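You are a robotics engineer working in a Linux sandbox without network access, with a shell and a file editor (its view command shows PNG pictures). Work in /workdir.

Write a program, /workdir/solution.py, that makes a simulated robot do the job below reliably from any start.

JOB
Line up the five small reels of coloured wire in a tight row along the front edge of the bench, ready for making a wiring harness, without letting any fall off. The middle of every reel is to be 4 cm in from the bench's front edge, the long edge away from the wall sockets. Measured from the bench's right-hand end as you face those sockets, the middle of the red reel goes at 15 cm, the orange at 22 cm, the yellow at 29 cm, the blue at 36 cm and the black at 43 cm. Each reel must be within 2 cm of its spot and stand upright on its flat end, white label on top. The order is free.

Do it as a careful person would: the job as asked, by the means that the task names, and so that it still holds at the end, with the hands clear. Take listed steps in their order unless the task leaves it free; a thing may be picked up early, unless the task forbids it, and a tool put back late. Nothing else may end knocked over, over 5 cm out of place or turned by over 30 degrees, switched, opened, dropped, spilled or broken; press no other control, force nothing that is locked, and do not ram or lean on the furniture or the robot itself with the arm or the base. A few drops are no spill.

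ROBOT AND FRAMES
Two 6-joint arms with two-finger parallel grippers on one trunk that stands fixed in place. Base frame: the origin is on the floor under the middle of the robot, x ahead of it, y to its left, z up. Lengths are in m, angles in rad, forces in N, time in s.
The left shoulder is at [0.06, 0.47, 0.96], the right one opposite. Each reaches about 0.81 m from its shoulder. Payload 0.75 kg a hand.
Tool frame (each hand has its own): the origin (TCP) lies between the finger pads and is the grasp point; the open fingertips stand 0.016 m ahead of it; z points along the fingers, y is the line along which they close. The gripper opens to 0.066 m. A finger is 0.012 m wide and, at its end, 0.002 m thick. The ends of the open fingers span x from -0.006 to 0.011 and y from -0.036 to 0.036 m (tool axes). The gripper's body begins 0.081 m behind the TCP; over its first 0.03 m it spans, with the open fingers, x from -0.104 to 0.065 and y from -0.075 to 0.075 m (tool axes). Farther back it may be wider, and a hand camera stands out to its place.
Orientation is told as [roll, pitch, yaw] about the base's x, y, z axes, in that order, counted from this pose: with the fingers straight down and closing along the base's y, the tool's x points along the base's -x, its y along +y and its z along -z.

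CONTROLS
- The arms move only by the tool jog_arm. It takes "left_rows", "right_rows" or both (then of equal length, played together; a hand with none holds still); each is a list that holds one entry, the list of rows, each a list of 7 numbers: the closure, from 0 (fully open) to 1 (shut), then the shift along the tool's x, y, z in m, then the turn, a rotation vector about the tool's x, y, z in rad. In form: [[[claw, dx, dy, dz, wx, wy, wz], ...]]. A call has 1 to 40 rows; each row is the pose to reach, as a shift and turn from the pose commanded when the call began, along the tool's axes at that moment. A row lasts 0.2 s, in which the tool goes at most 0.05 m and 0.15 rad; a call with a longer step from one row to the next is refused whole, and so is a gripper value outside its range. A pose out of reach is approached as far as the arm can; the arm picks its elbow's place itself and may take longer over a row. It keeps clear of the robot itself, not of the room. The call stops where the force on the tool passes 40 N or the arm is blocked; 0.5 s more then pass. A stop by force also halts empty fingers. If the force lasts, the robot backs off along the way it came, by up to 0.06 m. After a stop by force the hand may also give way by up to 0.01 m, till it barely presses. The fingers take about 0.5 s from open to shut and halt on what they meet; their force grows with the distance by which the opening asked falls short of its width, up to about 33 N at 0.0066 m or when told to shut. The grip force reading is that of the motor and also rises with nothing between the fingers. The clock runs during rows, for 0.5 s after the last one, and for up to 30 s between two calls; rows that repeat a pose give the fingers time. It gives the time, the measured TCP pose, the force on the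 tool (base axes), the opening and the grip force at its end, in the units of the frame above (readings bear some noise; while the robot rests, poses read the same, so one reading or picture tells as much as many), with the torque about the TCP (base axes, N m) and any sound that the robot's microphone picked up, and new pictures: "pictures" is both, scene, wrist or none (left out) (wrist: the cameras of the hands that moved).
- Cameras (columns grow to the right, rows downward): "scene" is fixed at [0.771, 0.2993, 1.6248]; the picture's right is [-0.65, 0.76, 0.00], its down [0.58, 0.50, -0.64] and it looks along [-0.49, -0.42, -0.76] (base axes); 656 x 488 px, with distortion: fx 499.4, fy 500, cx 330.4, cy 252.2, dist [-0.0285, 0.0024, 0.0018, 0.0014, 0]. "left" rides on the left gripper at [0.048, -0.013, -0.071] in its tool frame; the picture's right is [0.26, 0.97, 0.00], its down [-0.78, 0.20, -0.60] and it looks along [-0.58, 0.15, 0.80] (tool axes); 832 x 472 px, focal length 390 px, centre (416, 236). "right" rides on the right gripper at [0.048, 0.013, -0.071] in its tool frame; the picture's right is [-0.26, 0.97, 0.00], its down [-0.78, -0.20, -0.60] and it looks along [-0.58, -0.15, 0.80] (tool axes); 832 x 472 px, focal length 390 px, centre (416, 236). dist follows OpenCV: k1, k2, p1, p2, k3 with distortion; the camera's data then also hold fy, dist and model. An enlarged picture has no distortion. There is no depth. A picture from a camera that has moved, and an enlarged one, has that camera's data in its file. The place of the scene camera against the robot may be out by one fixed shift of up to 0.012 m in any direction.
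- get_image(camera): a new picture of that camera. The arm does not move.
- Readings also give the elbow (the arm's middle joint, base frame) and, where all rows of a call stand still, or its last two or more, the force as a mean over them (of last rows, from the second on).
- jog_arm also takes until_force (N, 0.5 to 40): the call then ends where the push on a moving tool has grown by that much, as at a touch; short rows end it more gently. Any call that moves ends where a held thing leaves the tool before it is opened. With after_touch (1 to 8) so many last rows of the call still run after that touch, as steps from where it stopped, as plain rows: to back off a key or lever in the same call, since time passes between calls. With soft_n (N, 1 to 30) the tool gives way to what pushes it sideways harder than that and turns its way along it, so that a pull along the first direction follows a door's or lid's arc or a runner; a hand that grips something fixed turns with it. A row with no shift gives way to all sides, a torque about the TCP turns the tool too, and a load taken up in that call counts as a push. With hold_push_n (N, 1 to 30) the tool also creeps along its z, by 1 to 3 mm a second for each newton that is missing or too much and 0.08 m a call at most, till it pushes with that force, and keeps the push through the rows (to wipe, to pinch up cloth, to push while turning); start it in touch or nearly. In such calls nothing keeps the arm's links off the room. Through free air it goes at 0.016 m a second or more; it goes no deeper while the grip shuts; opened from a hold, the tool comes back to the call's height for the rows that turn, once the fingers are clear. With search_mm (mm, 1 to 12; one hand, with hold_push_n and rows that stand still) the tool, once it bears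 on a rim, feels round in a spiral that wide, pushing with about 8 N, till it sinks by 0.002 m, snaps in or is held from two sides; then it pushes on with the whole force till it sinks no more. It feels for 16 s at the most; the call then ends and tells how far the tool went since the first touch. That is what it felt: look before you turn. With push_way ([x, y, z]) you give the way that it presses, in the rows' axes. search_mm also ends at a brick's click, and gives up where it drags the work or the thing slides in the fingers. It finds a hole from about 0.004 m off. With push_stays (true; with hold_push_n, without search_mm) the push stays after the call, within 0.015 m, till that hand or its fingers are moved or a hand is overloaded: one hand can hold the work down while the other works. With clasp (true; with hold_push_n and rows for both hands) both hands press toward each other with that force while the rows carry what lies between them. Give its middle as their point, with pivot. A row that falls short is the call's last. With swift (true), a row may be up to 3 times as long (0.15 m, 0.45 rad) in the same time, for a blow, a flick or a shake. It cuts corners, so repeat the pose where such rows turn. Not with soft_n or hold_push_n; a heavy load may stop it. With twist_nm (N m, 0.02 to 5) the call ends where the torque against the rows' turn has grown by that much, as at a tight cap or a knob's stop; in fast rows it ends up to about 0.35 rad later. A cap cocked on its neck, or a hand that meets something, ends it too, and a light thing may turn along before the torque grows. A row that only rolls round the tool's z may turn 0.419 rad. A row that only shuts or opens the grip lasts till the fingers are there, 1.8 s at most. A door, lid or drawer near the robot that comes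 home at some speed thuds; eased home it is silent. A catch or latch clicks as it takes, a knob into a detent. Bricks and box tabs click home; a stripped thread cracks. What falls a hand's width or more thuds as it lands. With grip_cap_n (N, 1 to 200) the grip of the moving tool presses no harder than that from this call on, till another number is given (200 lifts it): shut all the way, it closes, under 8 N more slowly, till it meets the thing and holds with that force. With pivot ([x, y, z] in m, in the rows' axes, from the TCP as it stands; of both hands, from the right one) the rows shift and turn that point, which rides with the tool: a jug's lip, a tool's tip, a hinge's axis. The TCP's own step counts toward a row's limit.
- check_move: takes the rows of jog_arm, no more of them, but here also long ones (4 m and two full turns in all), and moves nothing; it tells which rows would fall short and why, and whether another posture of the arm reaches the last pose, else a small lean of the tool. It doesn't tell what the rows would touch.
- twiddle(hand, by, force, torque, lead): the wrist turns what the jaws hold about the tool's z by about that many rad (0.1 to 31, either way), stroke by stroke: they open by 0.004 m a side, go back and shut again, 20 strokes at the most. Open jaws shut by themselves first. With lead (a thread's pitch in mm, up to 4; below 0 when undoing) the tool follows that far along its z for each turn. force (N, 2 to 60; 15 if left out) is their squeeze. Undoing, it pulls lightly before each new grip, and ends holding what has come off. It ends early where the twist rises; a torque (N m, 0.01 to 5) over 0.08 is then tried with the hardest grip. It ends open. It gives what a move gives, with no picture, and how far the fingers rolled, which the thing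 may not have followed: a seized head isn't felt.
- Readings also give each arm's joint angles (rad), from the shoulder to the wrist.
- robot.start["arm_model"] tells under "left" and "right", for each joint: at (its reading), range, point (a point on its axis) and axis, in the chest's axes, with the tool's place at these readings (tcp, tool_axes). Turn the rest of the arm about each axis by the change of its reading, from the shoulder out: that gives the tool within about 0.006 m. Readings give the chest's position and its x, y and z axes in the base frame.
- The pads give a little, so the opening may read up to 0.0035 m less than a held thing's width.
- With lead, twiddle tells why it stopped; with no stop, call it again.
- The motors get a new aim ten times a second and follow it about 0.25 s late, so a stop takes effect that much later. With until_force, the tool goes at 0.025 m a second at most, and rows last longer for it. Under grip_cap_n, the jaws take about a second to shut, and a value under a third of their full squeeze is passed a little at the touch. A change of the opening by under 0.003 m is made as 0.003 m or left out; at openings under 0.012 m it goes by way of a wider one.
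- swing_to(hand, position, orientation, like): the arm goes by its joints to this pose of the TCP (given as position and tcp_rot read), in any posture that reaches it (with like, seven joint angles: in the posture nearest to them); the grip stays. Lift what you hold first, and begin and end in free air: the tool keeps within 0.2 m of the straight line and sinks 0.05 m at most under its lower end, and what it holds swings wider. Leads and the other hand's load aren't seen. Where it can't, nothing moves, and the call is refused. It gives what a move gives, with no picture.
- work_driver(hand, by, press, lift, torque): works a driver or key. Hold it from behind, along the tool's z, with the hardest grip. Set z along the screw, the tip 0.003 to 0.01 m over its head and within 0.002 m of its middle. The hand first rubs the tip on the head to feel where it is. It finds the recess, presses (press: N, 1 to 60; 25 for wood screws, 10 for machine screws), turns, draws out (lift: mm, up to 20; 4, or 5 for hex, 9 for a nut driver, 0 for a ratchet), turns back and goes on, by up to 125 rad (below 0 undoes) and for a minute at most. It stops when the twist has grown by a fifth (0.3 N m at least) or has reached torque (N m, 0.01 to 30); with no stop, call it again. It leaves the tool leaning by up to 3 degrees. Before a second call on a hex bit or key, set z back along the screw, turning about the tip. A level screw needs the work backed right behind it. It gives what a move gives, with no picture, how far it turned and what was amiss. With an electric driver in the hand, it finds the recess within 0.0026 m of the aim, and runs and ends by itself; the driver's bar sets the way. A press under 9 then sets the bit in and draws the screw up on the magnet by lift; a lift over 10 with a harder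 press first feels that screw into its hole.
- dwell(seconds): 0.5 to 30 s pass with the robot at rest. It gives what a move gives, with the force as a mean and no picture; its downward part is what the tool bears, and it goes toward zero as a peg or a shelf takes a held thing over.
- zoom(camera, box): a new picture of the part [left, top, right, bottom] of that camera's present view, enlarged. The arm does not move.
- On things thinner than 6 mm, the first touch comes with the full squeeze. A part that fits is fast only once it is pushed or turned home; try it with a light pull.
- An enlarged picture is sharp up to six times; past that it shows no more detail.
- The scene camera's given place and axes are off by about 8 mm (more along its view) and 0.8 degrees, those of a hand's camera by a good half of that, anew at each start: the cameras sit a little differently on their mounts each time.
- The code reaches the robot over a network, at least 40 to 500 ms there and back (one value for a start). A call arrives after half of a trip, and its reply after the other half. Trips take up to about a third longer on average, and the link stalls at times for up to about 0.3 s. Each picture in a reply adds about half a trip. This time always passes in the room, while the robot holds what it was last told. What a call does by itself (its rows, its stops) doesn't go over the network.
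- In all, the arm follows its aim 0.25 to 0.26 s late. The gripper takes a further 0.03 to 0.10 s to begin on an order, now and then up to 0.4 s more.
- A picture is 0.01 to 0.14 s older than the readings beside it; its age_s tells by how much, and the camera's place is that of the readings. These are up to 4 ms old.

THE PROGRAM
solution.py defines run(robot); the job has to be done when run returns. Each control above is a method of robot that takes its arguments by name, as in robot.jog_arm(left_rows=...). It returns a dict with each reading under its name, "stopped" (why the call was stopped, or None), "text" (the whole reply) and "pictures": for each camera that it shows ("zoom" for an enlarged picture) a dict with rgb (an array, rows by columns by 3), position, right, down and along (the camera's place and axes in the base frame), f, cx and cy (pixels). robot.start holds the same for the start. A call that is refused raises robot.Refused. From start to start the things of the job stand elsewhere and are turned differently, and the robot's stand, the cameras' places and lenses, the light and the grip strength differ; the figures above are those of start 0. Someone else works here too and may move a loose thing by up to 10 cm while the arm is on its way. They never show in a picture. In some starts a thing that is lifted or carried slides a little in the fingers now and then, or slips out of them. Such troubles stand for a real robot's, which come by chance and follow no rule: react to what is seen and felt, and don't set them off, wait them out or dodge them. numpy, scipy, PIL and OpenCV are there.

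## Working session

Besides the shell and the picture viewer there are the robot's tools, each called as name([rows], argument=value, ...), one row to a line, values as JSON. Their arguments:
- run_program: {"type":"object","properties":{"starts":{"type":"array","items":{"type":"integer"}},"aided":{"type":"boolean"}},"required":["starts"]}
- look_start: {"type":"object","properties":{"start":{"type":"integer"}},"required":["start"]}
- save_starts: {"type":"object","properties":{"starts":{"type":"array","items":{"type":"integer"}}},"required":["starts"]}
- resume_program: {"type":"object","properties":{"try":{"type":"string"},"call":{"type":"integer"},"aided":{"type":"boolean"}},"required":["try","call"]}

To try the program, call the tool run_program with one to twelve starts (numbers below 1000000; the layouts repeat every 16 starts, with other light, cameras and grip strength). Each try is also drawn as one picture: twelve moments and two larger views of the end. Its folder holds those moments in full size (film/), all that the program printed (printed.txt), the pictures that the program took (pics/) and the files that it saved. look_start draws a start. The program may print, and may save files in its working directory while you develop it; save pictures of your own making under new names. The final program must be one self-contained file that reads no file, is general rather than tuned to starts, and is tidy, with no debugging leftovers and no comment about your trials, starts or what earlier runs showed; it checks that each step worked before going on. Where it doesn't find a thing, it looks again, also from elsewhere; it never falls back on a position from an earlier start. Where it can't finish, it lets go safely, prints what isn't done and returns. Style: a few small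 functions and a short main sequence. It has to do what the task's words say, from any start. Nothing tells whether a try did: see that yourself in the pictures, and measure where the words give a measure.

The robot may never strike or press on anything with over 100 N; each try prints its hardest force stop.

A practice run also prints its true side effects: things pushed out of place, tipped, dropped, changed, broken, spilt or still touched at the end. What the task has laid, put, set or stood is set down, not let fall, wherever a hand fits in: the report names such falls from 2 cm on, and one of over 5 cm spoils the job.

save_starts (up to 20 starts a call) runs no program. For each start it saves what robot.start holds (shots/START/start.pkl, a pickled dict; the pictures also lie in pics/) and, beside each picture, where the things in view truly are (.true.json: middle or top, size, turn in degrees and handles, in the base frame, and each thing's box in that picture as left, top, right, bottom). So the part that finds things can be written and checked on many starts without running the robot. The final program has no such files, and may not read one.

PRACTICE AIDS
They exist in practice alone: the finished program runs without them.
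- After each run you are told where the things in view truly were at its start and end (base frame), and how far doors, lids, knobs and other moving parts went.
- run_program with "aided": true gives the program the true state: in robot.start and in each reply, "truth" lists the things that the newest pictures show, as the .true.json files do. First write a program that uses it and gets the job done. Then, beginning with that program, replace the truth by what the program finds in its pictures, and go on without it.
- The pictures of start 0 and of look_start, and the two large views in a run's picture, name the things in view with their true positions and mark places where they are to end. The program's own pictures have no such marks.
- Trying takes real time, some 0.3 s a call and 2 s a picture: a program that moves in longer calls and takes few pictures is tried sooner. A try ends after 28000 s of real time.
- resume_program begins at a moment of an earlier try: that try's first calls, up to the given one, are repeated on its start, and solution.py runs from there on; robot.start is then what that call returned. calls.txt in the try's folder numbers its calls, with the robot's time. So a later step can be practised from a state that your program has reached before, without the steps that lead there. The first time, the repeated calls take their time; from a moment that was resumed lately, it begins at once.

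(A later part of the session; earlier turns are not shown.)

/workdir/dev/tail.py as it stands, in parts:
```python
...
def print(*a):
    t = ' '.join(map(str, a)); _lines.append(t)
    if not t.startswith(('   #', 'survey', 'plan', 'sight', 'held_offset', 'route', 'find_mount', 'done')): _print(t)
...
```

View /workdir/runs/019_start172/film.png

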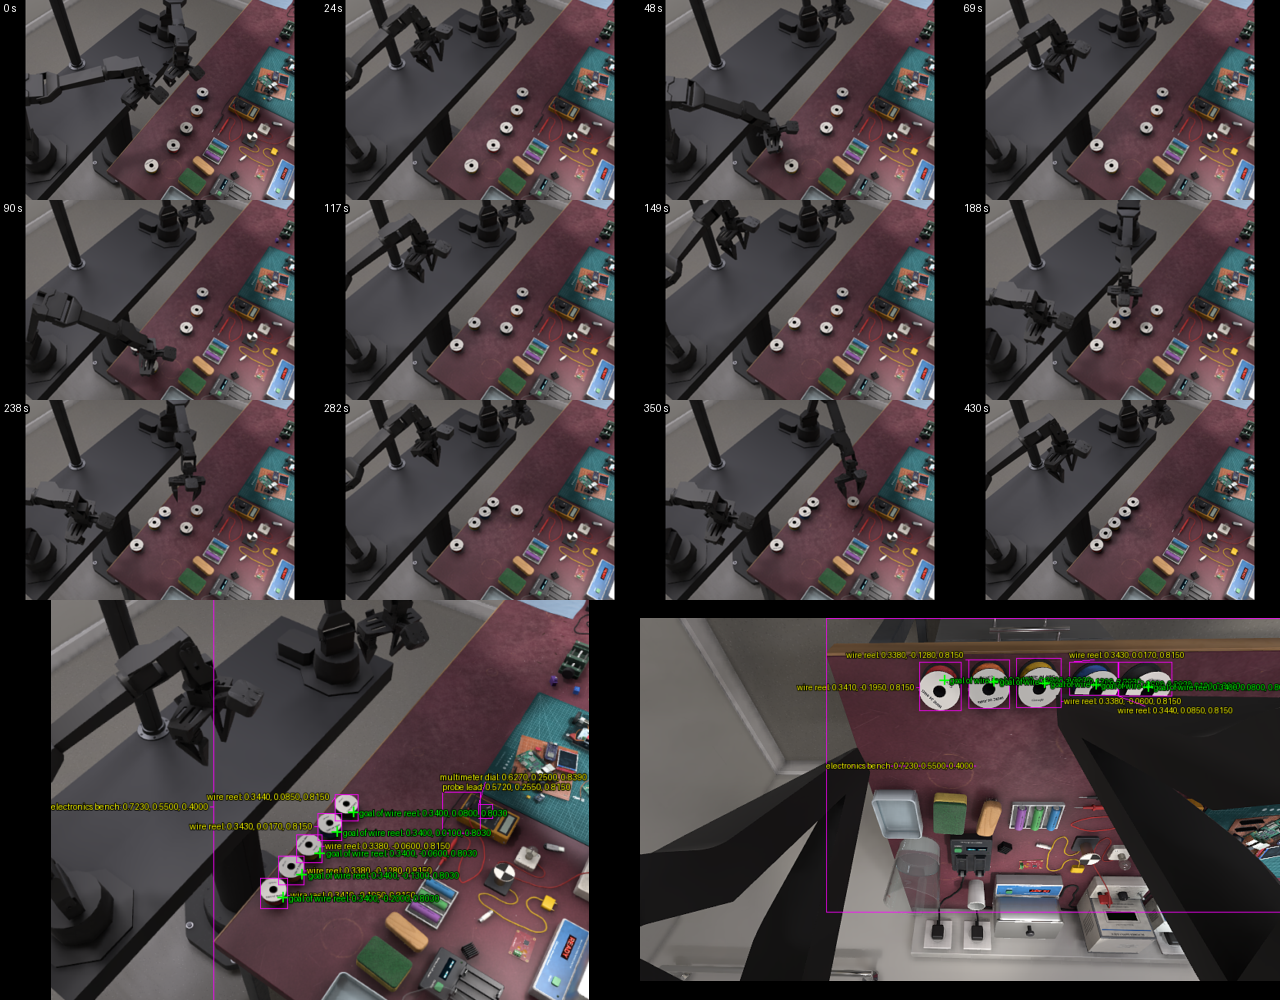

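run_program(starts=[4801,73218,120963,250004,333333,410006,500007,612344,777769,850010,901003,999996])

```text
start 4801: the program ran to its end; ended at 213 s after 147 calls; force stops 0; side effects: none; picture: runs/020_start4801/film.png
truly, at the start (base frame, m): wire reel middle [0.499, -0.108, 0.815], turned -79.0 degrees; electronics bench middle [0.773, 0.55, 0.4], turned -90.0 degrees; wire reel middle [0.51, 0.11, 0.815], turned -90.0 degrees; wire reel middle [0.495, -0.197, 0.815], turned 66.0 degrees; wire reel middle [0.48, 0.22, 0.815], turned -90.0 degrees; wire reel middle [0.52, 0.0, 0.815], turned -90.0 degrees; meter probe middle [0.622, 0.112, 0.805], turned -90.0 degrees; probe lead middle [0.622, 0.255, 0.815]; meter probe middle [0.652, 0.112, 0.805], turned -90.0 degrees; board brush middle [0.67, -0.115, 0.817], turned -10.0 degrees; sponge middle [0.665, -0.195, 0.816]; multimeter dial middle [0.677, 0.25, 0.839], turned to 0.0 degrees (shut 0.0, open 120.0); lithium cell middle [0.68, -0.048, 0.812], turned -90.0 degrees; probe lead middle [0.693, 0.151, 0.809]; multimeter middle [0.689, 0.25, 0.82], turned -90.0 degrees; lithium cell middle [0.68, 0.02, 0.812], turned -90.0 degrees
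truly, at the end (base frame, m): wire reel middle [0.39, -0.198, 0.815], turned -79.0 degrees; electronics bench middle [0.773, 0.55, 0.4], turned -90.0 degrees; wire reel middle [0.391, -0.128, 0.815], turned -75.0 degrees; wire reel middle [0.39, -0.06, 0.815], turned 85.0 degrees; wire reel middle [0.387, 0.009, 0.815], turned -113.0 degrees; wire reel middle [0.386, 0.079, 0.815], turned -96.0 degrees; probe lead middle [0.622, 0.255, 0.815]
truly, parts that move: multimeter dial turns from 0 (shut) to 120 (open) degrees: 0 at the start, 0 to 0 on the way, 0 at the end; charge button slides from 0 (shut) to 3 (open) mm: -0 at the start, -0 to -0 on the way, -0 at the end; second sprung contact slides from 0 (shut) to 3 (open) mm: -0 at the start, -0 to -0 on the way, -0 at the end; first sprung contact slides from 0 (shut) to 3 (open) mm: -0 at the start, -0 to -0 on the way, -0 at the end
the orange reel is not where it was
done: the red reel is 2 mm from its spot
done: the orange reel is 3 mm from its spot
done: the yellow reel is 1 mm from its spot
done: the blue reel is 2 mm from its spot
done: the black reel is 4 mm from its spot

start 73218: the program ran to its end; ended at 242 s after 162 calls; force stops 0; side effects: none; picture: runs/020_start73218/film.png
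truly, at the start (base frame, m): wire reel middle [0.46, -0.11, 0.815], turned -90.0 degrees; electronics bench middle [0.723, 0.55, 0.4], turned -90.0 degrees; wire reel middle [0.46, 0.11, 0.815], turned -90.0 degrees; wire reel middle [0.469, -0.219, 0.815], turned -156.0 degrees; wire reel middle [0.43, 0.22, 0.815], turned -90.0 degrees; wire reel middle [0.47, 0.0, 0.815], turned -90.0 degrees; meter probe middle [0.572, 0.112, 0.805], turned -90.0 degrees; meter probe middle [0.602, 0.112, 0.805], turned -90.0 degrees; probe lead middle [0.572, 0.255, 0.815]; lithium cell middle [0.63, 0.02, 0.812], turned -90.0 degrees; multimeter dial middle [0.627, 0.25, 0.839], turned to 0.0 degrees (shut 0.0, open 120.0); probe lead middle [0.643, 0.151, 0.809]; lithium cell middle [0.63, -0.014, 0.812], turned -90.0 degrees; cell tray middle [0.63, -0.015, 0.805], turned -90.0 degrees; lithium cell middle [0.63, -0.048, 0.812], turned -90.0 degrees; multimeter middle [0.639, 0.25, 0.82], turned -90.0 degrees
truly, at the end (base frame, m): wire reel middle [0.341, -0.201, 0.815], turned -88.0 degrees; electronics bench middle [0.723, 0.55, 0.4], turned -90.0 degrees; wire reel middle [0.342, -0.128, 0.815], turned -52.0 degrees; wire reel middle [0.342, -0.061, 0.815], turned -132.0 degrees; wire reel middle [0.342, 0.014, 0.815], turned -115.0 degrees; wire reel middle [0.339, 0.08, 0.815], turned -95.0 degrees
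truly, parts that move: multimeter dial turns from 0 (shut) to 120 (open) degrees: 0 at the start, 0 to 0 on the way, 0 at the end; charge button slides from 0 (shut) to 3 (open) mm: -0 at the start, -0 to -0 on the way, -0 at the end; test motor disc turns from 0 (shut) to 360 (open) degrees: -0 at the start, -0 to -0 on the way, -0 at the end; second sprung contact slides from 0 (shut) to 3 (open) mm: -0 at the start, -0 to -0 on the way, -0 at the end
the blue reel is not where it was
done: the red reel is 3 mm from its spot
done: the orange reel is 2 mm from its spot
done: the yellow reel is 2 mm from its spot
done: the blue reel is 3 mm from its spot
done: the black reel is 1 mm from its spot

start 120963: the program ran to its end; ended at 332 s after 194 calls; force stops 0; side effects: none; picture: runs/020_start120963/film.png
truly, at the start (base frame, m): wire reel middle [0.473, -0.096, 0.815], turned 23.0 degrees; electronics bench middle [0.723, 0.55, 0.4], turned -90.0 degrees; wire reel middle [0.46, 0.11, 0.815], turned -90.0 degrees; wire reel middle [0.475, -0.199, 0.815], turned 98.0 degrees; wire reel middle [0.43, 0.22, 0.815], turned -90.0 degrees; wire reel middle [0.47, 0.0, 0.815], turned -90.0 degrees; meter probe middle [0.572, 0.112, 0.805], turned -90.0 degrees; probe lead middle [0.572, 0.255, 0.815]; meter probe middle [0.602, 0.112, 0.805], turned -90.0 degrees; multimeter dial middle [0.627, 0.25, 0.839], turned to 0.0 degrees (shut 0.0, open 120.0); probe lead middle [0.643, 0.151, 0.809]; lithium cell middle [0.63, 0.02, 0.812], turned -90.0 degrees; sponge middle [0.615, -0.195, 0.816]; board brush middle [0.62, -0.115, 0.817], turned -10.0 degrees; multimeter middle [0.639, 0.25, 0.82], turned -90.0 degrees; lithium cell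 middle [0.63, -0.014, 0.812], turned -90.0 degrees
truly, at the end (base frame, m): wire reel middle [0.338, -0.199, 0.815], turned 26.0 degrees; electronics bench middle [0.723, 0.55, 0.4], turned -90.0 degrees; wire reel middle [0.34, -0.129, 0.815], turned -61.0 degrees; wire reel middle [0.338, -0.06, 0.815], turned 121.0 degrees; wire reel middle [0.34, 0.004, 0.815], turned -114.0 degrees; wire reel middle [0.34, 0.078, 0.815], turned -95.0 degrees; probe lead middle [0.572, 0.255, 0.815]
truly, parts that move: multimeter dial turns from 0 (shut) to 120 (open) degrees: 0 at the start, 0 to 0 on the way, 0 at the end; charge button slides from 0 (shut) to 3 (open) mm: -0 at the start, -0 to -0 on the way, -0 at the end; second sprung contact slides from 0 (shut) to 3 (open) mm: -0 at the start, -0 to -0 on the way, -0 at the end; first sprung contact slides from 0 (shut) to 3 (open) mm: -0 at the start, -0 to -0 on the way, -0 at the end; test motor disc turns from 0 (shut) to 360 (open) degrees: -0 at the start, -0 to -0 on the way, -0 at the end
done: the red reel is 1 mm from its spot
done: the orange reel is 1 mm from its spot
done: the yellow reel is 1 mm from its spot
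done: the blue reel is 6 mm from its spot
done: the black reel is 2 mm from its spot

start 250004: the program ran to its end; ended at 219 s after 152 calls; force stops 0; side effects: none; picture: runs/020_start250004/film.png
truly, at the start (base frame, m): wire reel middle [0.477, -0.191, 0.815], turned -71.0 degrees; electronics bench middle [0.723, 0.5, 0.4], turned -90.0 degrees; wire reel middle [0.46, 0.06, 0.815], turned -90.0 degrees; wire reel middle [0.452, -0.282, 0.815], turned -64.0 degrees; wire reel middle [0.43, 0.17, 0.815], turned -90.0 degrees; wire reel middle [0.47, -0.05, 0.815], turned -90.0 degrees; meter probe middle [0.572, 0.062, 0.805], turned -90.0 degrees; probe lead middle [0.572, 0.205, 0.815]; meter probe middle [0.602, 0.062, 0.805], turned -90.0 degrees; multimeter dial middle [0.627, 0.2, 0.839], turned to 0.0 degrees (shut 0.0, open 120.0); probe lead middle [0.643, 0.101, 0.809]; lithium cell middle [0.63, -0.03, 0.812], turned -90.0 degrees; lithium cell middle [0.63, -0.064, 0.812], turned -90.0 degrees; multimeter middle [0.639, 0.2, 0.82], turned -90.0 degrees; cell tray middle [0.63, -0.065, 0.805], turned -90.0 degrees; lithium cell middle [0.63, -0.098, 0.812], turned -90.0 degrees
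truly, at the end (base frame, m): wire reel middle [0.341, -0.252, 0.815], turned -68.0 degrees; electronics bench middle [0.723, 0.5, 0.4], turned -90.0 degrees; wire reel middle [0.34, -0.181, 0.815], turned -83.0 degrees; wire reel middle [0.342, -0.109, 0.815], turned -38.0 degrees; wire reel middle [0.338, -0.039, 0.815], turned -112.0 degrees; wire reel middle [0.339, 0.031, 0.815], turned -75.0 degrees; probe lead middle [0.572, 0.205, 0.815]
truly, parts that move: multimeter dial turns from 0 (shut) to 120 (open) degrees: 0 at the start, 0 to 0 on the way, 0 at the end; charge button slides from 0 (shut) to 3 (open) mm: -0 at the start, -0 to -0 on the way, -0 at the end; second sprung contact slides from 0 (shut) to 3 (open) mm: -0 at the start, -0 to -0 on the way, -0 at the end; first sprung contact slides from 0 (shut) to 3 (open) mm: -0 at the start, -0 to -0 on the way, -0 at the end
done: the red reel is 3 mm from its spot
done: the orange reel is 1 mm from its spot
done: the yellow reel is 3 mm from its spot
done: the blue reel is 1 mm from its spot
done: the black reel is 1 mm from its spot

start 333333: the program ran to its end; ended at 243 s after 167 calls; force stops 0; side effects: none; picture: runs/020_start333333/film.png
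truly, at the start (base frame, m): wire reel middle [0.501, -0.123, 0.815], turned -179.0 degrees; electronics bench middle [0.773, 0.55, 0.4], turned -90.0 degrees; wire reel middle [0.51, 0.11, 0.815], turned -90.0 degrees; wire reel middle [0.513, -0.208, 0.815], turned 2.0 degrees; wire reel middle [0.48, 0.22, 0.815], turned -90.0 degrees; wire reel middle [0.52, 0.0, 0.815], turned -90.0 degrees; meter probe middle [0.622, 0.112, 0.805], turned -90.0 degrees
truly, at the end (base frame, m): wire reel middle [0.396, -0.2, 0.815], turned -177.0 degrees; electronics bench middle [0.773, 0.55, 0.4], turned -90.0 degrees; wire reel middle [0.394, -0.129, 0.815], turned -64.0 degrees; wire reel middle [0.39, -0.062, 0.815], turned 13.0 degrees; wire reel middle [0.389, 0.009, 0.815], turned -113.0 degrees; wire reel middle [0.392, 0.078, 0.815], turned -94.0 degrees; probe lead middle [0.622, 0.255, 0.815]
truly, parts that move: multimeter dial turns from 0 (shut) to 120 (open) degrees: 0 at the start, 0 to 0 on the way, 0 at the end; charge button slides from 0 (shut) to 3 (open) mm: -0 at the start, -0 to -0 on the way, -0 at the end; second sprung contact slides from 0 (shut) to 3 (open) mm: -0 at the start, -0 to -0 on the way, -0 at the end; test motor disc turns from 0 (shut) to 360 (open) degrees: -0 at the start, -0 to -0 on the way, -0 at the end
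the red reel is not where it was
done: the red reel is 6 mm from its spot
done: the orange reel is 4 mm from its spot
done: the yellow reel is 3 mm from its spot
done: the blue reel is 1 mm from its spot
done: the black reel is 4 mm from its spot

start 410006: the program ran to its end; ended at 263 s after 158 calls; force stops 0; side effects: none; picture: runs/020_start410006/film.png
truly, at the start (base frame, m): wire reel middle [0.475, -0.084, 0.815], turned 11.0 degrees; electronics bench middle [0.723, 0.6, 0.4], turned -90.0 degrees; wire reel middle [0.46, 0.16, 0.815], turned -90.0 degrees; wire reel middle [0.448, -0.165, 0.815], turned -72.0 degrees; wire reel middle [0.43, 0.27, 0.815], turned -90.0 degrees; wire reel middle [0.47, 0.05, 0.815], turned -90.0 degrees; meter probe middle [0.572, 0.162, 0.805], turned -90.0 degrees; sponge middle [0.615, -0.145, 0.816]; board brush middle [0.62, -0.065, 0.817], turned -10.0 degrees; probe lead middle [0.572, 0.305, 0.815]; meter probe middle [0.602, 0.162, 0.805], turned -90.0 degrees; water dish middle [0.618, -0.25, 0.816], turned -90.0 degrees; lithium cell middle [0.63, 0.002, 0.812], turned -90.0 degrees; multimeter dial middle [0.627, 0.3, 0.839], turned to 0.0 degrees (shut 0.0, open 120.0); lithium cell middle [0.63, 0.07, 0.812], turned -90.0 degrees; probe lead middle [0.643, 0.201, 0.809]
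truly, at the end (base frame, m): wire reel middle [0.343, -0.146, 0.815], turned 16.0 degrees; electronics bench middle [0.723, 0.6, 0.4], turned -90.0 degrees; wire reel middle [0.333, -0.079, 0.815], turned -123.0 degrees; wire reel middle [0.339, -0.008, 0.815], turned -51.0 degrees; wire reel middle [0.338, 0.059, 0.815], turned -116.0 degrees; wire reel middle [0.34, 0.129, 0.815], turned -97.0 degrees; probe lead middle [0.572, 0.305, 0.815]; multimeter dial middle [0.627, 0.3, 0.839], turned to 0.0 degrees (shut 0.0, open 120.0); meter probe middle [0.572, 0.162, 0.805], turned -90.0 degrees; multimeter middle [0.639, 0.3, 0.82], turned -90.0 degrees
truly, parts that move: multimeter dial turns from 0 (shut) to 120 (open) degrees: 0 at the start, 0 to 0 on the way, 0 at the end; test motor disc turns from 0 (shut) to 360 (open) degrees: -0 at the start, -0 to -0 on the way, -0 at the end; charge button slides from 0 (shut) to 3 (open) mm: -0 at the start, -0 to -0 on the way, -0 at the end; first sprung contact slides from 0 (shut) to 3 (open) mm: -0 at the start, -0 to -0 on the way, -0 at the end; second sprung contact slides from 0 (shut) to 3 (open) mm: -0 at the start, -0 to -0 on the way, -0 at the end
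done: the red reel is 5 mm from its spot
done: the orange reel is 6 mm from its spot
done: the yellow reel is 2 mm from its spot
done: the blue reel is 1 mm from its spot
done: the black reel is 2 mm from its spot

start 500007: the program ran to its end; ended at 251 s after 154 calls; force stops 0; side effects: none; picture: runs/020_start500007/film.png
truly, at the start (base frame, m): wire reel middle [0.465, -0.185, 0.815], turned 104.0 degrees; electronics bench middle [0.723, 0.5, 0.4], turned -90.0 degrees; wire reel middle [0.46, 0.06, 0.815], turned -90.0 degrees; wire reel middle [0.479, -0.272, 0.815], turned 111.0 degrees; wire reel middle [0.43, 0.17, 0.815], turned -90.0 degrees; wire reel middle [0.47, -0.05, 0.815], turned -90.0 degrees; meter probe middle [0.572, 0.062, 0.805], turned -90.0 degrees; board brush middle [0.62, -0.165, 0.817], turned -10.0 degrees; probe lead middle [0.572, 0.205, 0.815]; sponge middle [0.615, -0.245, 0.816]; meter probe middle [0.602, 0.062, 0.805], turned -90.0 degrees; lithium cell middle [0.63, -0.098, 0.812], turned -90.0 degrees; lithium cell middle [0.63, -0.064, 0.812], turned -90.0 degrees; multimeter dial middle [0.627, 0.2, 0.839], turned to 0.0 degrees (shut 0.0, open 120.0); lithium cell middle [0.63, -0.03, 0.812], turned -90.0 degrees; cell tray middle [0.63, -0.065, 0.805], turned -90.0 degrees
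truly, at the end (base frame, m): wire reel middle [0.338, -0.246, 0.815], turned 79.0 degrees; electronics bench middle [0.723, 0.5, 0.4], turned -90.0 degrees; wire reel middle [0.34, -0.178, 0.815], turned -80.0 degrees; wire reel middle [0.339, -0.107, 0.815], turned 164.0 degrees; wire reel middle [0.34, -0.04, 0.815], turned -122.0 degrees; wire reel middle [0.343, 0.03, 0.815], turned -75.0 degrees; probe lead middle [0.572, 0.205, 0.815]
truly, parts that move: multimeter dial turns from 0 (shut) to 120 (open) degrees: 0 at the start, 0 to 0 on the way, 0 at the end; charge button slides from 0 (shut) to 3 (open) mm: -0 at the start, -0 to -0 on the way, -0 at the end; first sprung contact slides from 0 (shut) to 3 (open) mm: -0 at the start, -0 to -0 on the way, -0 at the end; second sprung contact slides from 0 (shut) to 3 (open) mm: -0 at the start, -0 to -0 on the way, -0 at the end
the yellow reel is not where it was
done: the red reel is 3 mm from its spot
done: the orange reel is 1 mm from its spot
done: the yellow reel is 3 mm from its spot
done: the blue reel is 1 mm from its spot
done: the black reel is 3 mm from its spot

start 612344: the program ran to its end; ended at 254 s after 159 calls; force stops 0; side effects: none; picture: runs/020_start612344/film.png
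truly, at the start (base frame, m): wire reel middle [0.502, -0.132, 0.815], turned 75.0 degrees; electronics bench middle [0.773, 0.55, 0.4], turned -90.0 degrees; wire reel middle [0.51, 0.11, 0.815], turned -90.0 degrees; wire reel middle [0.528, -0.237, 0.815], turned -56.0 degrees; wire reel middle [0.48, 0.22, 0.815], turned -90.0 degrees; wire reel middle [0.52, 0.0, 0.815], turned -90.0 degrees; sponge middle [0.665, -0.195, 0.816]; board brush middle [0.67, -0.115, 0.817], turned -10.0 degrees; water dish middle [0.668, -0.3, 0.816], turned -90.0 degrees; lithium cell middle [0.68, -0.048, 0.812], turned -90.0 degrees; lithium cell middle [0.68, -0.014, 0.812], turned -90.0 degrees; cell tray middle [0.68, -0.015, 0.805], turned -90.0 degrees; lithium cell middle [0.68, 0.02, 0.812], turned -90.0 degrees; charge button middle [0.776, -0.18, 0.828], slid to -0.0 (shut 0.0, open 0.003); meter probe middle [0.622, 0.112, 0.805], turned -90.0 degrees
truly, at the end (base frame, m): wire reel middle [0.392, -0.199, 0.815], turned 78.0 degrees; electronics bench middle [0.773, 0.55, 0.4], turned -90.0 degrees; wire reel middle [0.389, -0.128, 0.815], turned -81.0 degrees; wire reel middle [0.394, -0.055, 0.815], turned -31.0 degrees; wire reel middle [0.384, 0.011, 0.815], turned -113.0 degrees; wire reel middle [0.39, 0.08, 0.815], turned -104.0 degrees; probe lead middle [0.622, 0.255, 0.815]
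truly, parts that move: charge button slides from 0 (shut) to 3 (open) mm: -0 at the start, -0 to -0 on the way, -0 at the end; multimeter dial turns from 0 (shut) to 120 (open) degrees: 0 at the start, 0 to 0 on the way, 0 at the end; second sprung contact slides from 0 (shut) to 3 (open) mm: -0 at the start, -0 to -0 on the way, -0 at the end
done: the red reel is 2 mm from its spot
done: the orange reel is 2 mm from its spot
done: the yellow reel is 6 mm from its spot
done: the blue reel is 6 mm from its spot
done: the black reel is 1 mm from its spot

start 777769: the program ran to its end; ended at 253 s after 141 calls; force stops 0; side effects: none; picture: runs/020_start777769/film.png
truly, at the start (base frame, m): wire reel middle [0.504, -0.124, 0.815], turned 129.0 degrees; electronics bench middle [0.773, 0.55, 0.4], turned -90.0 degrees; wire reel middle [0.51, 0.11, 0.815], turned -90.0 degrees; wire reel middle [0.502, -0.209, 0.815], turned -171.0 degrees; wire reel middle [0.48, 0.22, 0.815], turned -90.0 degrees; wire reel middle [0.52, 0.0, 0.815], turned -90.0 degrees; meter probe middle [0.622, 0.112, 0.805], turned -90.0 degrees; probe lead middle [0.622, 0.255, 0.815]; meter probe middle [0.652, 0.112, 0.805], turned -90.0 degrees; multimeter dial middle [0.677, 0.25, 0.839], turned to 0.0 degrees (shut 0.0, open 120.0); probe lead middle [0.693, 0.151, 0.809]; multimeter middle [0.689, 0.25, 0.82], turned -90.0 degrees; lithium cell middle [0.68, 0.02, 0.812], turned -90.0 degrees; lithium cell middle [0.68, -0.014, 0.812], turned -90.0 degrees; cell tray middle [0.68, -0.015, 0.805], turned -90.0 degrees; lithium cell middle [0.68, -0.048, 0.812], turned -90.0 degrees
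truly, at the end (base frame, m): wire reel middle [0.39, -0.2, 0.815], turned 131.0 degrees; electronics bench middle [0.773, 0.55, 0.4], turned -90.0 degrees; wire reel middle [0.39, -0.129, 0.815], turned -73.0 degrees; wire reel middle [0.387, -0.062, 0.815], turned -150.0 degrees; wire reel middle [0.391, 0.009, 0.815], turned -114.0 degrees; wire reel middle [0.393, 0.08, 0.815], turned -94.0 degrees
truly, parts that move: multimeter dial turns from 0 (shut) to 120 (open) degrees: 0 at the start, 0 to 0 on the way, 0 at the end; charge button slides from 0 (shut) to 3 (open) mm: -0 at the start, -0 to -0 on the way, -0 at the end; second sprung contact slides from 0 (shut) to 3 (open) mm: -0 at the start, -0 to -0 on the way, -0 at the end; test motor disc turns from 0 (shut) to 360 (open) degrees: -0 at the start, -0 to -0 on the way, -0 at the end
done: the red reel is 1 mm from its spot
done: the orange reel is 1 mm from its spot
done: the yellow reel is 3 mm from its spot
done: the blue reel is 2 mm from its spot
done: the black reel is 4 mm from its spot

start 850010: the program ran to its end; ended at 269 s after 168 calls; force stops 0; side effects: none; picture: runs/020_start850010/film.png
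truly, at the start (base frame, m): wire reel middle [0.514, -0.093, 0.815], turned -174.0 degrees; electronics bench middle [0.773, 0.6, 0.4], turned -90.0 degrees; wire reel middle [0.51, 0.16, 0.815], turned -90.0 degrees; wire reel middle [0.516, -0.182, 0.815], turned 97.0 degrees; wire reel middle [0.48, 0.27, 0.815], turned -90.0 degrees; wire reel middle [0.52, 0.05, 0.815], turned -90.0 degrees; sponge middle [0.665, -0.145, 0.816]; board brush middle [0.67, -0.065, 0.817], turned -10.0 degrees; water dish middle [0.668, -0.25, 0.816], turned -90.0 degrees
truly, at the end (base frame, m): wire reel middle [0.388, -0.149, 0.815], turned -169.0 degrees; electronics bench middle [0.773, 0.6, 0.4], turned -90.0 degrees; wire reel middle [0.389, -0.08, 0.815], turned -72.0 degrees; wire reel middle [0.388, -0.01, 0.815], turned 120.0 degrees; wire reel middle [0.383, 0.064, 0.815], turned -116.0 degrees; wire reel middle [0.387, 0.128, 0.815], turned -115.0 degrees; probe lead middle [0.622, 0.305, 0.815]
truly, parts that move: multimeter dial turns from 0 (shut) to 120 (open) degrees: 0 at the start, 0 to 0 on the way, 0 at the end; test motor disc turns from 0 (shut) to 360 (open) degrees: -0 at the start, -0 to -0 on the way, -0 at the end; charge button slides from 0 (shut) to 3 (open) mm: -0 at the start, -0 to -0 on the way, -0 at the end; first sprung contact slides from 0 (shut) to 3 (open) mm: -0 at the start, -0 to -0 on the way, -0 at the end; second sprung contact slides from 0 (shut) to 3 (open) mm: -0 at the start, -0 to -0 on the way, -0 at the end
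done: the red reel is 2 mm from its spot
done: the orange reel is 1 mm from its spot
done: the yellow reel is 2 mm from its spot
done: the blue reel is 7 mm from its spot
done: the black reel is 4 mm from its spot

start 901003: the program ran to its end; ended at 211 s after 147 calls; force stops 0; side effects: none; picture: runs/020_start901003/film.png
truly, at the start (base frame, m): wire reel middle [0.514, -0.193, 0.815], turned 22.0 degrees; electronics bench middle [0.773, 0.5, 0.4], turned -90.0 degrees; wire reel middle [0.51, 0.06, 0.815], turned -90.0 degrees; wire reel middle [0.51, -0.27, 0.815], turned -90.0 degrees; wire reel middle [0.48, 0.17, 0.815], turned -90.0 degrees; wire reel middle [0.52, -0.05, 0.815], turned -90.0 degrees; water dish middle [0.668, -0.35, 0.816], turned -90.0 degrees; sponge middle [0.665, -0.245, 0.816]; board brush middle [0.67, -0.165, 0.817], turned -10.0 degrees; measuring jug middle [0.82, -0.325, 0.872], turned 0.0 degrees; lithium cell middle [0.68, -0.098, 0.812], turned -90.0 degrees; charge button middle [0.776, -0.23, 0.828], slid to -0.0 (shut 0.0, open 0.003); lithium cell middle [0.68, -0.064, 0.812], turned -90.0 degrees; cell tray middle [0.68, -0.065, 0.805], turned -90.0 degrees; second sprung contact middle [0.807, -0.222, 0.832], slid to -0.0 (shut 0.0, open 0.003); meter probe middle [0.622, 0.062, 0.805], turned -90.0 degrees
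truly, at the end (base frame, m): wire reel middle [0.393, -0.249, 0.815], turned 23.0 degrees; electronics bench middle [0.773, 0.5, 0.4], turned -90.0 degrees; wire reel middle [0.393, -0.18, 0.815], turned -75.0 degrees; wire reel middle [0.391, -0.115, 0.815], turned -87.0 degrees; wire reel middle [0.384, -0.04, 0.815], turned -111.0 degrees; wire reel middle [0.393, 0.03, 0.815], turned -67.0 degrees
truly, parts that move: charge button slides from 0 (shut) to 3 (open) mm: -0 at the start, -0 to -0 on the way, -0 at the end; second sprung contact slides from 0 (shut) to 3 (open) mm: -0 at the start, -0 to -0 on the way, -0 at the end; multimeter dial turns from 0 (shut) to 120 (open) degrees: 0 at the start, 0 to 0 on the way, 0 at the end; first sprung contact slides from 0 (shut) to 3 (open) mm: -0 at the start, -0 to -0 on the way, -0 at the end; top drawer unit drawer slides from 0 (shut) to 455 (open) mm: 0 at the start, 0 to 0 on the way, 0 at the end
done: the red reel is 3 mm from its spot
done: the orange reel is 3 mm from its spot
done: the yellow reel is 5 mm from its spot
done: the blue reel is 5 mm from its spot
done: the black reel is 4 mm from its spot

start 999996: the program ran to its end; ended at 237 s after 164 calls; force stops 0; side effects: none; picture: runs/020_start999996/film.png
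truly, at the start (base frame, m): wire reel middle [0.47, -0.107, 0.815], turned -139.0 degrees; electronics bench middle [0.723, 0.55, 0.4], turned -90.0 degrees; wire reel middle [0.46, 0.11, 0.815], turned -90.0 degrees; wire reel middle [0.447, -0.235, 0.815], turned 66.0 degrees; wire reel middle [0.43, 0.22, 0.815], turned -90.0 degrees; wire reel middle [0.47, 0.0, 0.815], turned -90.0 degrees; meter probe middle [0.572, 0.112, 0.805], turned -90.0 degrees; meter probe middle [0.602, 0.112, 0.805], turned -90.0 degrees; probe lead middle [0.572, 0.255, 0.815]; lithium cell middle [0.63, 0.02, 0.812], turned -90.0 degrees; lithium cell middle [0.63, -0.014, 0.812], turned -90.0 degrees; cell tray middle [0.63, -0.015, 0.805], turned -90.0 degrees; board brush middle [0.62, -0.115, 0.817], turned -10.0 degrees; multimeter dial middle [0.627, 0.25, 0.839], turned to 0.0 degrees (shut 0.0, open 120.0); lithium cell middle [0.63, -0.048, 0.812], turned -90.0 degrees; probe lead middle [0.643, 0.151, 0.809]
truly, at the end (base frame, m): wire reel middle [0.341, -0.199, 0.815], turned -142.0 degrees; electronics bench middle [0.723, 0.55, 0.4], turned -90.0 degrees; wire reel middle [0.341, -0.129, 0.815], turned -77.0 degrees; wire reel middle [0.34, -0.059, 0.815], turned 91.0 degrees; wire reel middle [0.347, 0.009, 0.815], turned -116.0 degrees; wire reel middle [0.341, 0.078, 0.815], turned -95.0 degrees; probe lead middle [0.572, 0.255, 0.815]; multimeter dial middle [0.627, 0.25, 0.839], turned to 0.0 degrees (shut 0.0, open 120.0)
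truly, parts that move: multimeter dial turns from 0 (shut) to 120 (open) degrees: 0 at the start, 0 to 0 on the way, 0 at the end; charge button slides from 0 (shut) to 3 (open) mm: -0 at the start, -0 to -0 on the way, -0 at the end; second sprung contact slides from 0 (shut) to 3 (open) mm: -0 at the start, -0 to -0 on the way, -0 at the end
the red reel is not where it was
done: the red reel is 2 mm from its spot
done: the orange reel is 2 mm from its spot
done: the yellow reel is 1 mm from its spot
done: the blue reel is 7 mm from its spot
done: the black reel is 3 mm from its spot
```

```bash
cd /workdir && python3 - <<'E'
import numpy as np
D={4801:((.773,.55),[(.39,-.198),(.391,-.128),(.39,-.06),(.387,.009),(.386,.079)]),
73218:((.723,.55),[(.341,-.201),(.342,-.128),(.342,-.061),(.342,.014),(.339,.08)]),
120963:((.723,.55),[(.338,-.199),(.34,-.129),(.338,-.06),(.34,.004),(.34,.078)]),
250004:((.723,.5),[(.341,-.252),(.34,-.181),(.342,-.109),(.338,-.039),(.339,.031)]),
333333:((.773,.55),[(.396,-.2),(.394,-.129),(.39,-.062),(.389,.009),(.392,.078)]),
410006:((.723,.6),[(.343,-.146),(.333,-.079),(.339,-.008),(.338,.059),(.34,.129)]),
500007:((.723,.5),[(.338,-.246),(.34,-.178),(.339,-.107),(.34,-.04),(.343,.03)]),
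612344:((.773,.55),[(.392,-.199),(.389,-.128),(.394,-.055),(.384,.011),(.39,.08)]),
777769:((.773,.55),[(.39,-.2),(.39,-.129),(.387,-.062),(.391,.009),(.393,.08)]),
850010:((.773,.6),[(.388,-.149),(.389,-.08),(.388,-.01),(.383,.064),(.387,.128)]),
901003:((.773,.5),[(.393,-.249),(.393,-.18),(.391,-.115),(.384,-.04),(.393,.03)]),
999996:((.723,.55),[(.341,-.199),(.341,-.129),(.34,-.059),(.347,.009),(.341,.078)])}
for s,(c,p) in D.items():
    g=np.array([(c[0]-.383,c[1]-.75+.07*k) for k in range(5)])
    print(s,np.round(np.linalg.norm(np.array(p)-g,axis=1)*1000,1))
E
echo; grep -hv "^done" runs/018_*/printed.txt runs/019_*/printed.txt runs/020_*/printed.txt | sed -E 's/the (red|orange|yellow|blue|black) reel/the X reel/' | sort | uniq -c
cmp solution.py runs/020_start999996/solution.py && echo "same as tested"
```

```text
4801 [2.  2.2 0.  3.2 4.1]
73218 [1.4 2.8 2.2 4.5 1. ]
120963 [2.2 1.  2.  6.  2. ]
250004 [2.2 1.  2.2 2.2 1.4]
333333 [6.  4.1 2.  1.4 2.8]
410006 [5.  7.1 2.2 2.2 1. ]
500007 [4.5 2.  3.2 0.  3. ]
612344 [2.2 2.2 6.4 6.1 0. ]
777769 [0.  1.  3.6 1.4 3. ]
850010 [2.2 1.  2.  8.1 3.6]
901003 [3.2 3.  5.1 6.  3. ]
999996 [1.4 1.4 1.  7.1 2.2]

     11 the X reel is not where it was
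same as tested
```

View /workdir/runs/020_start120963/film.png

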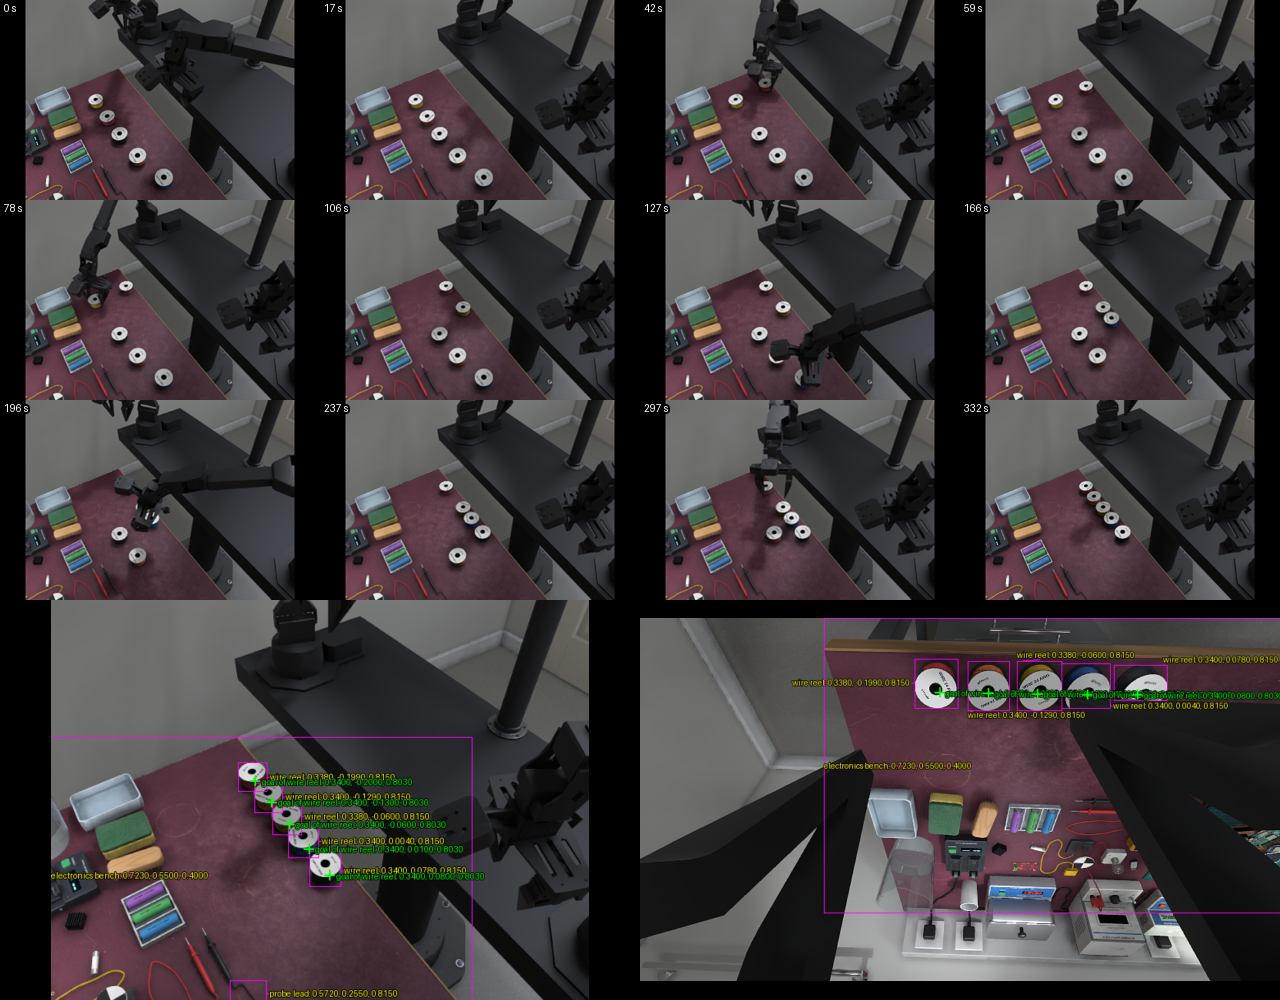

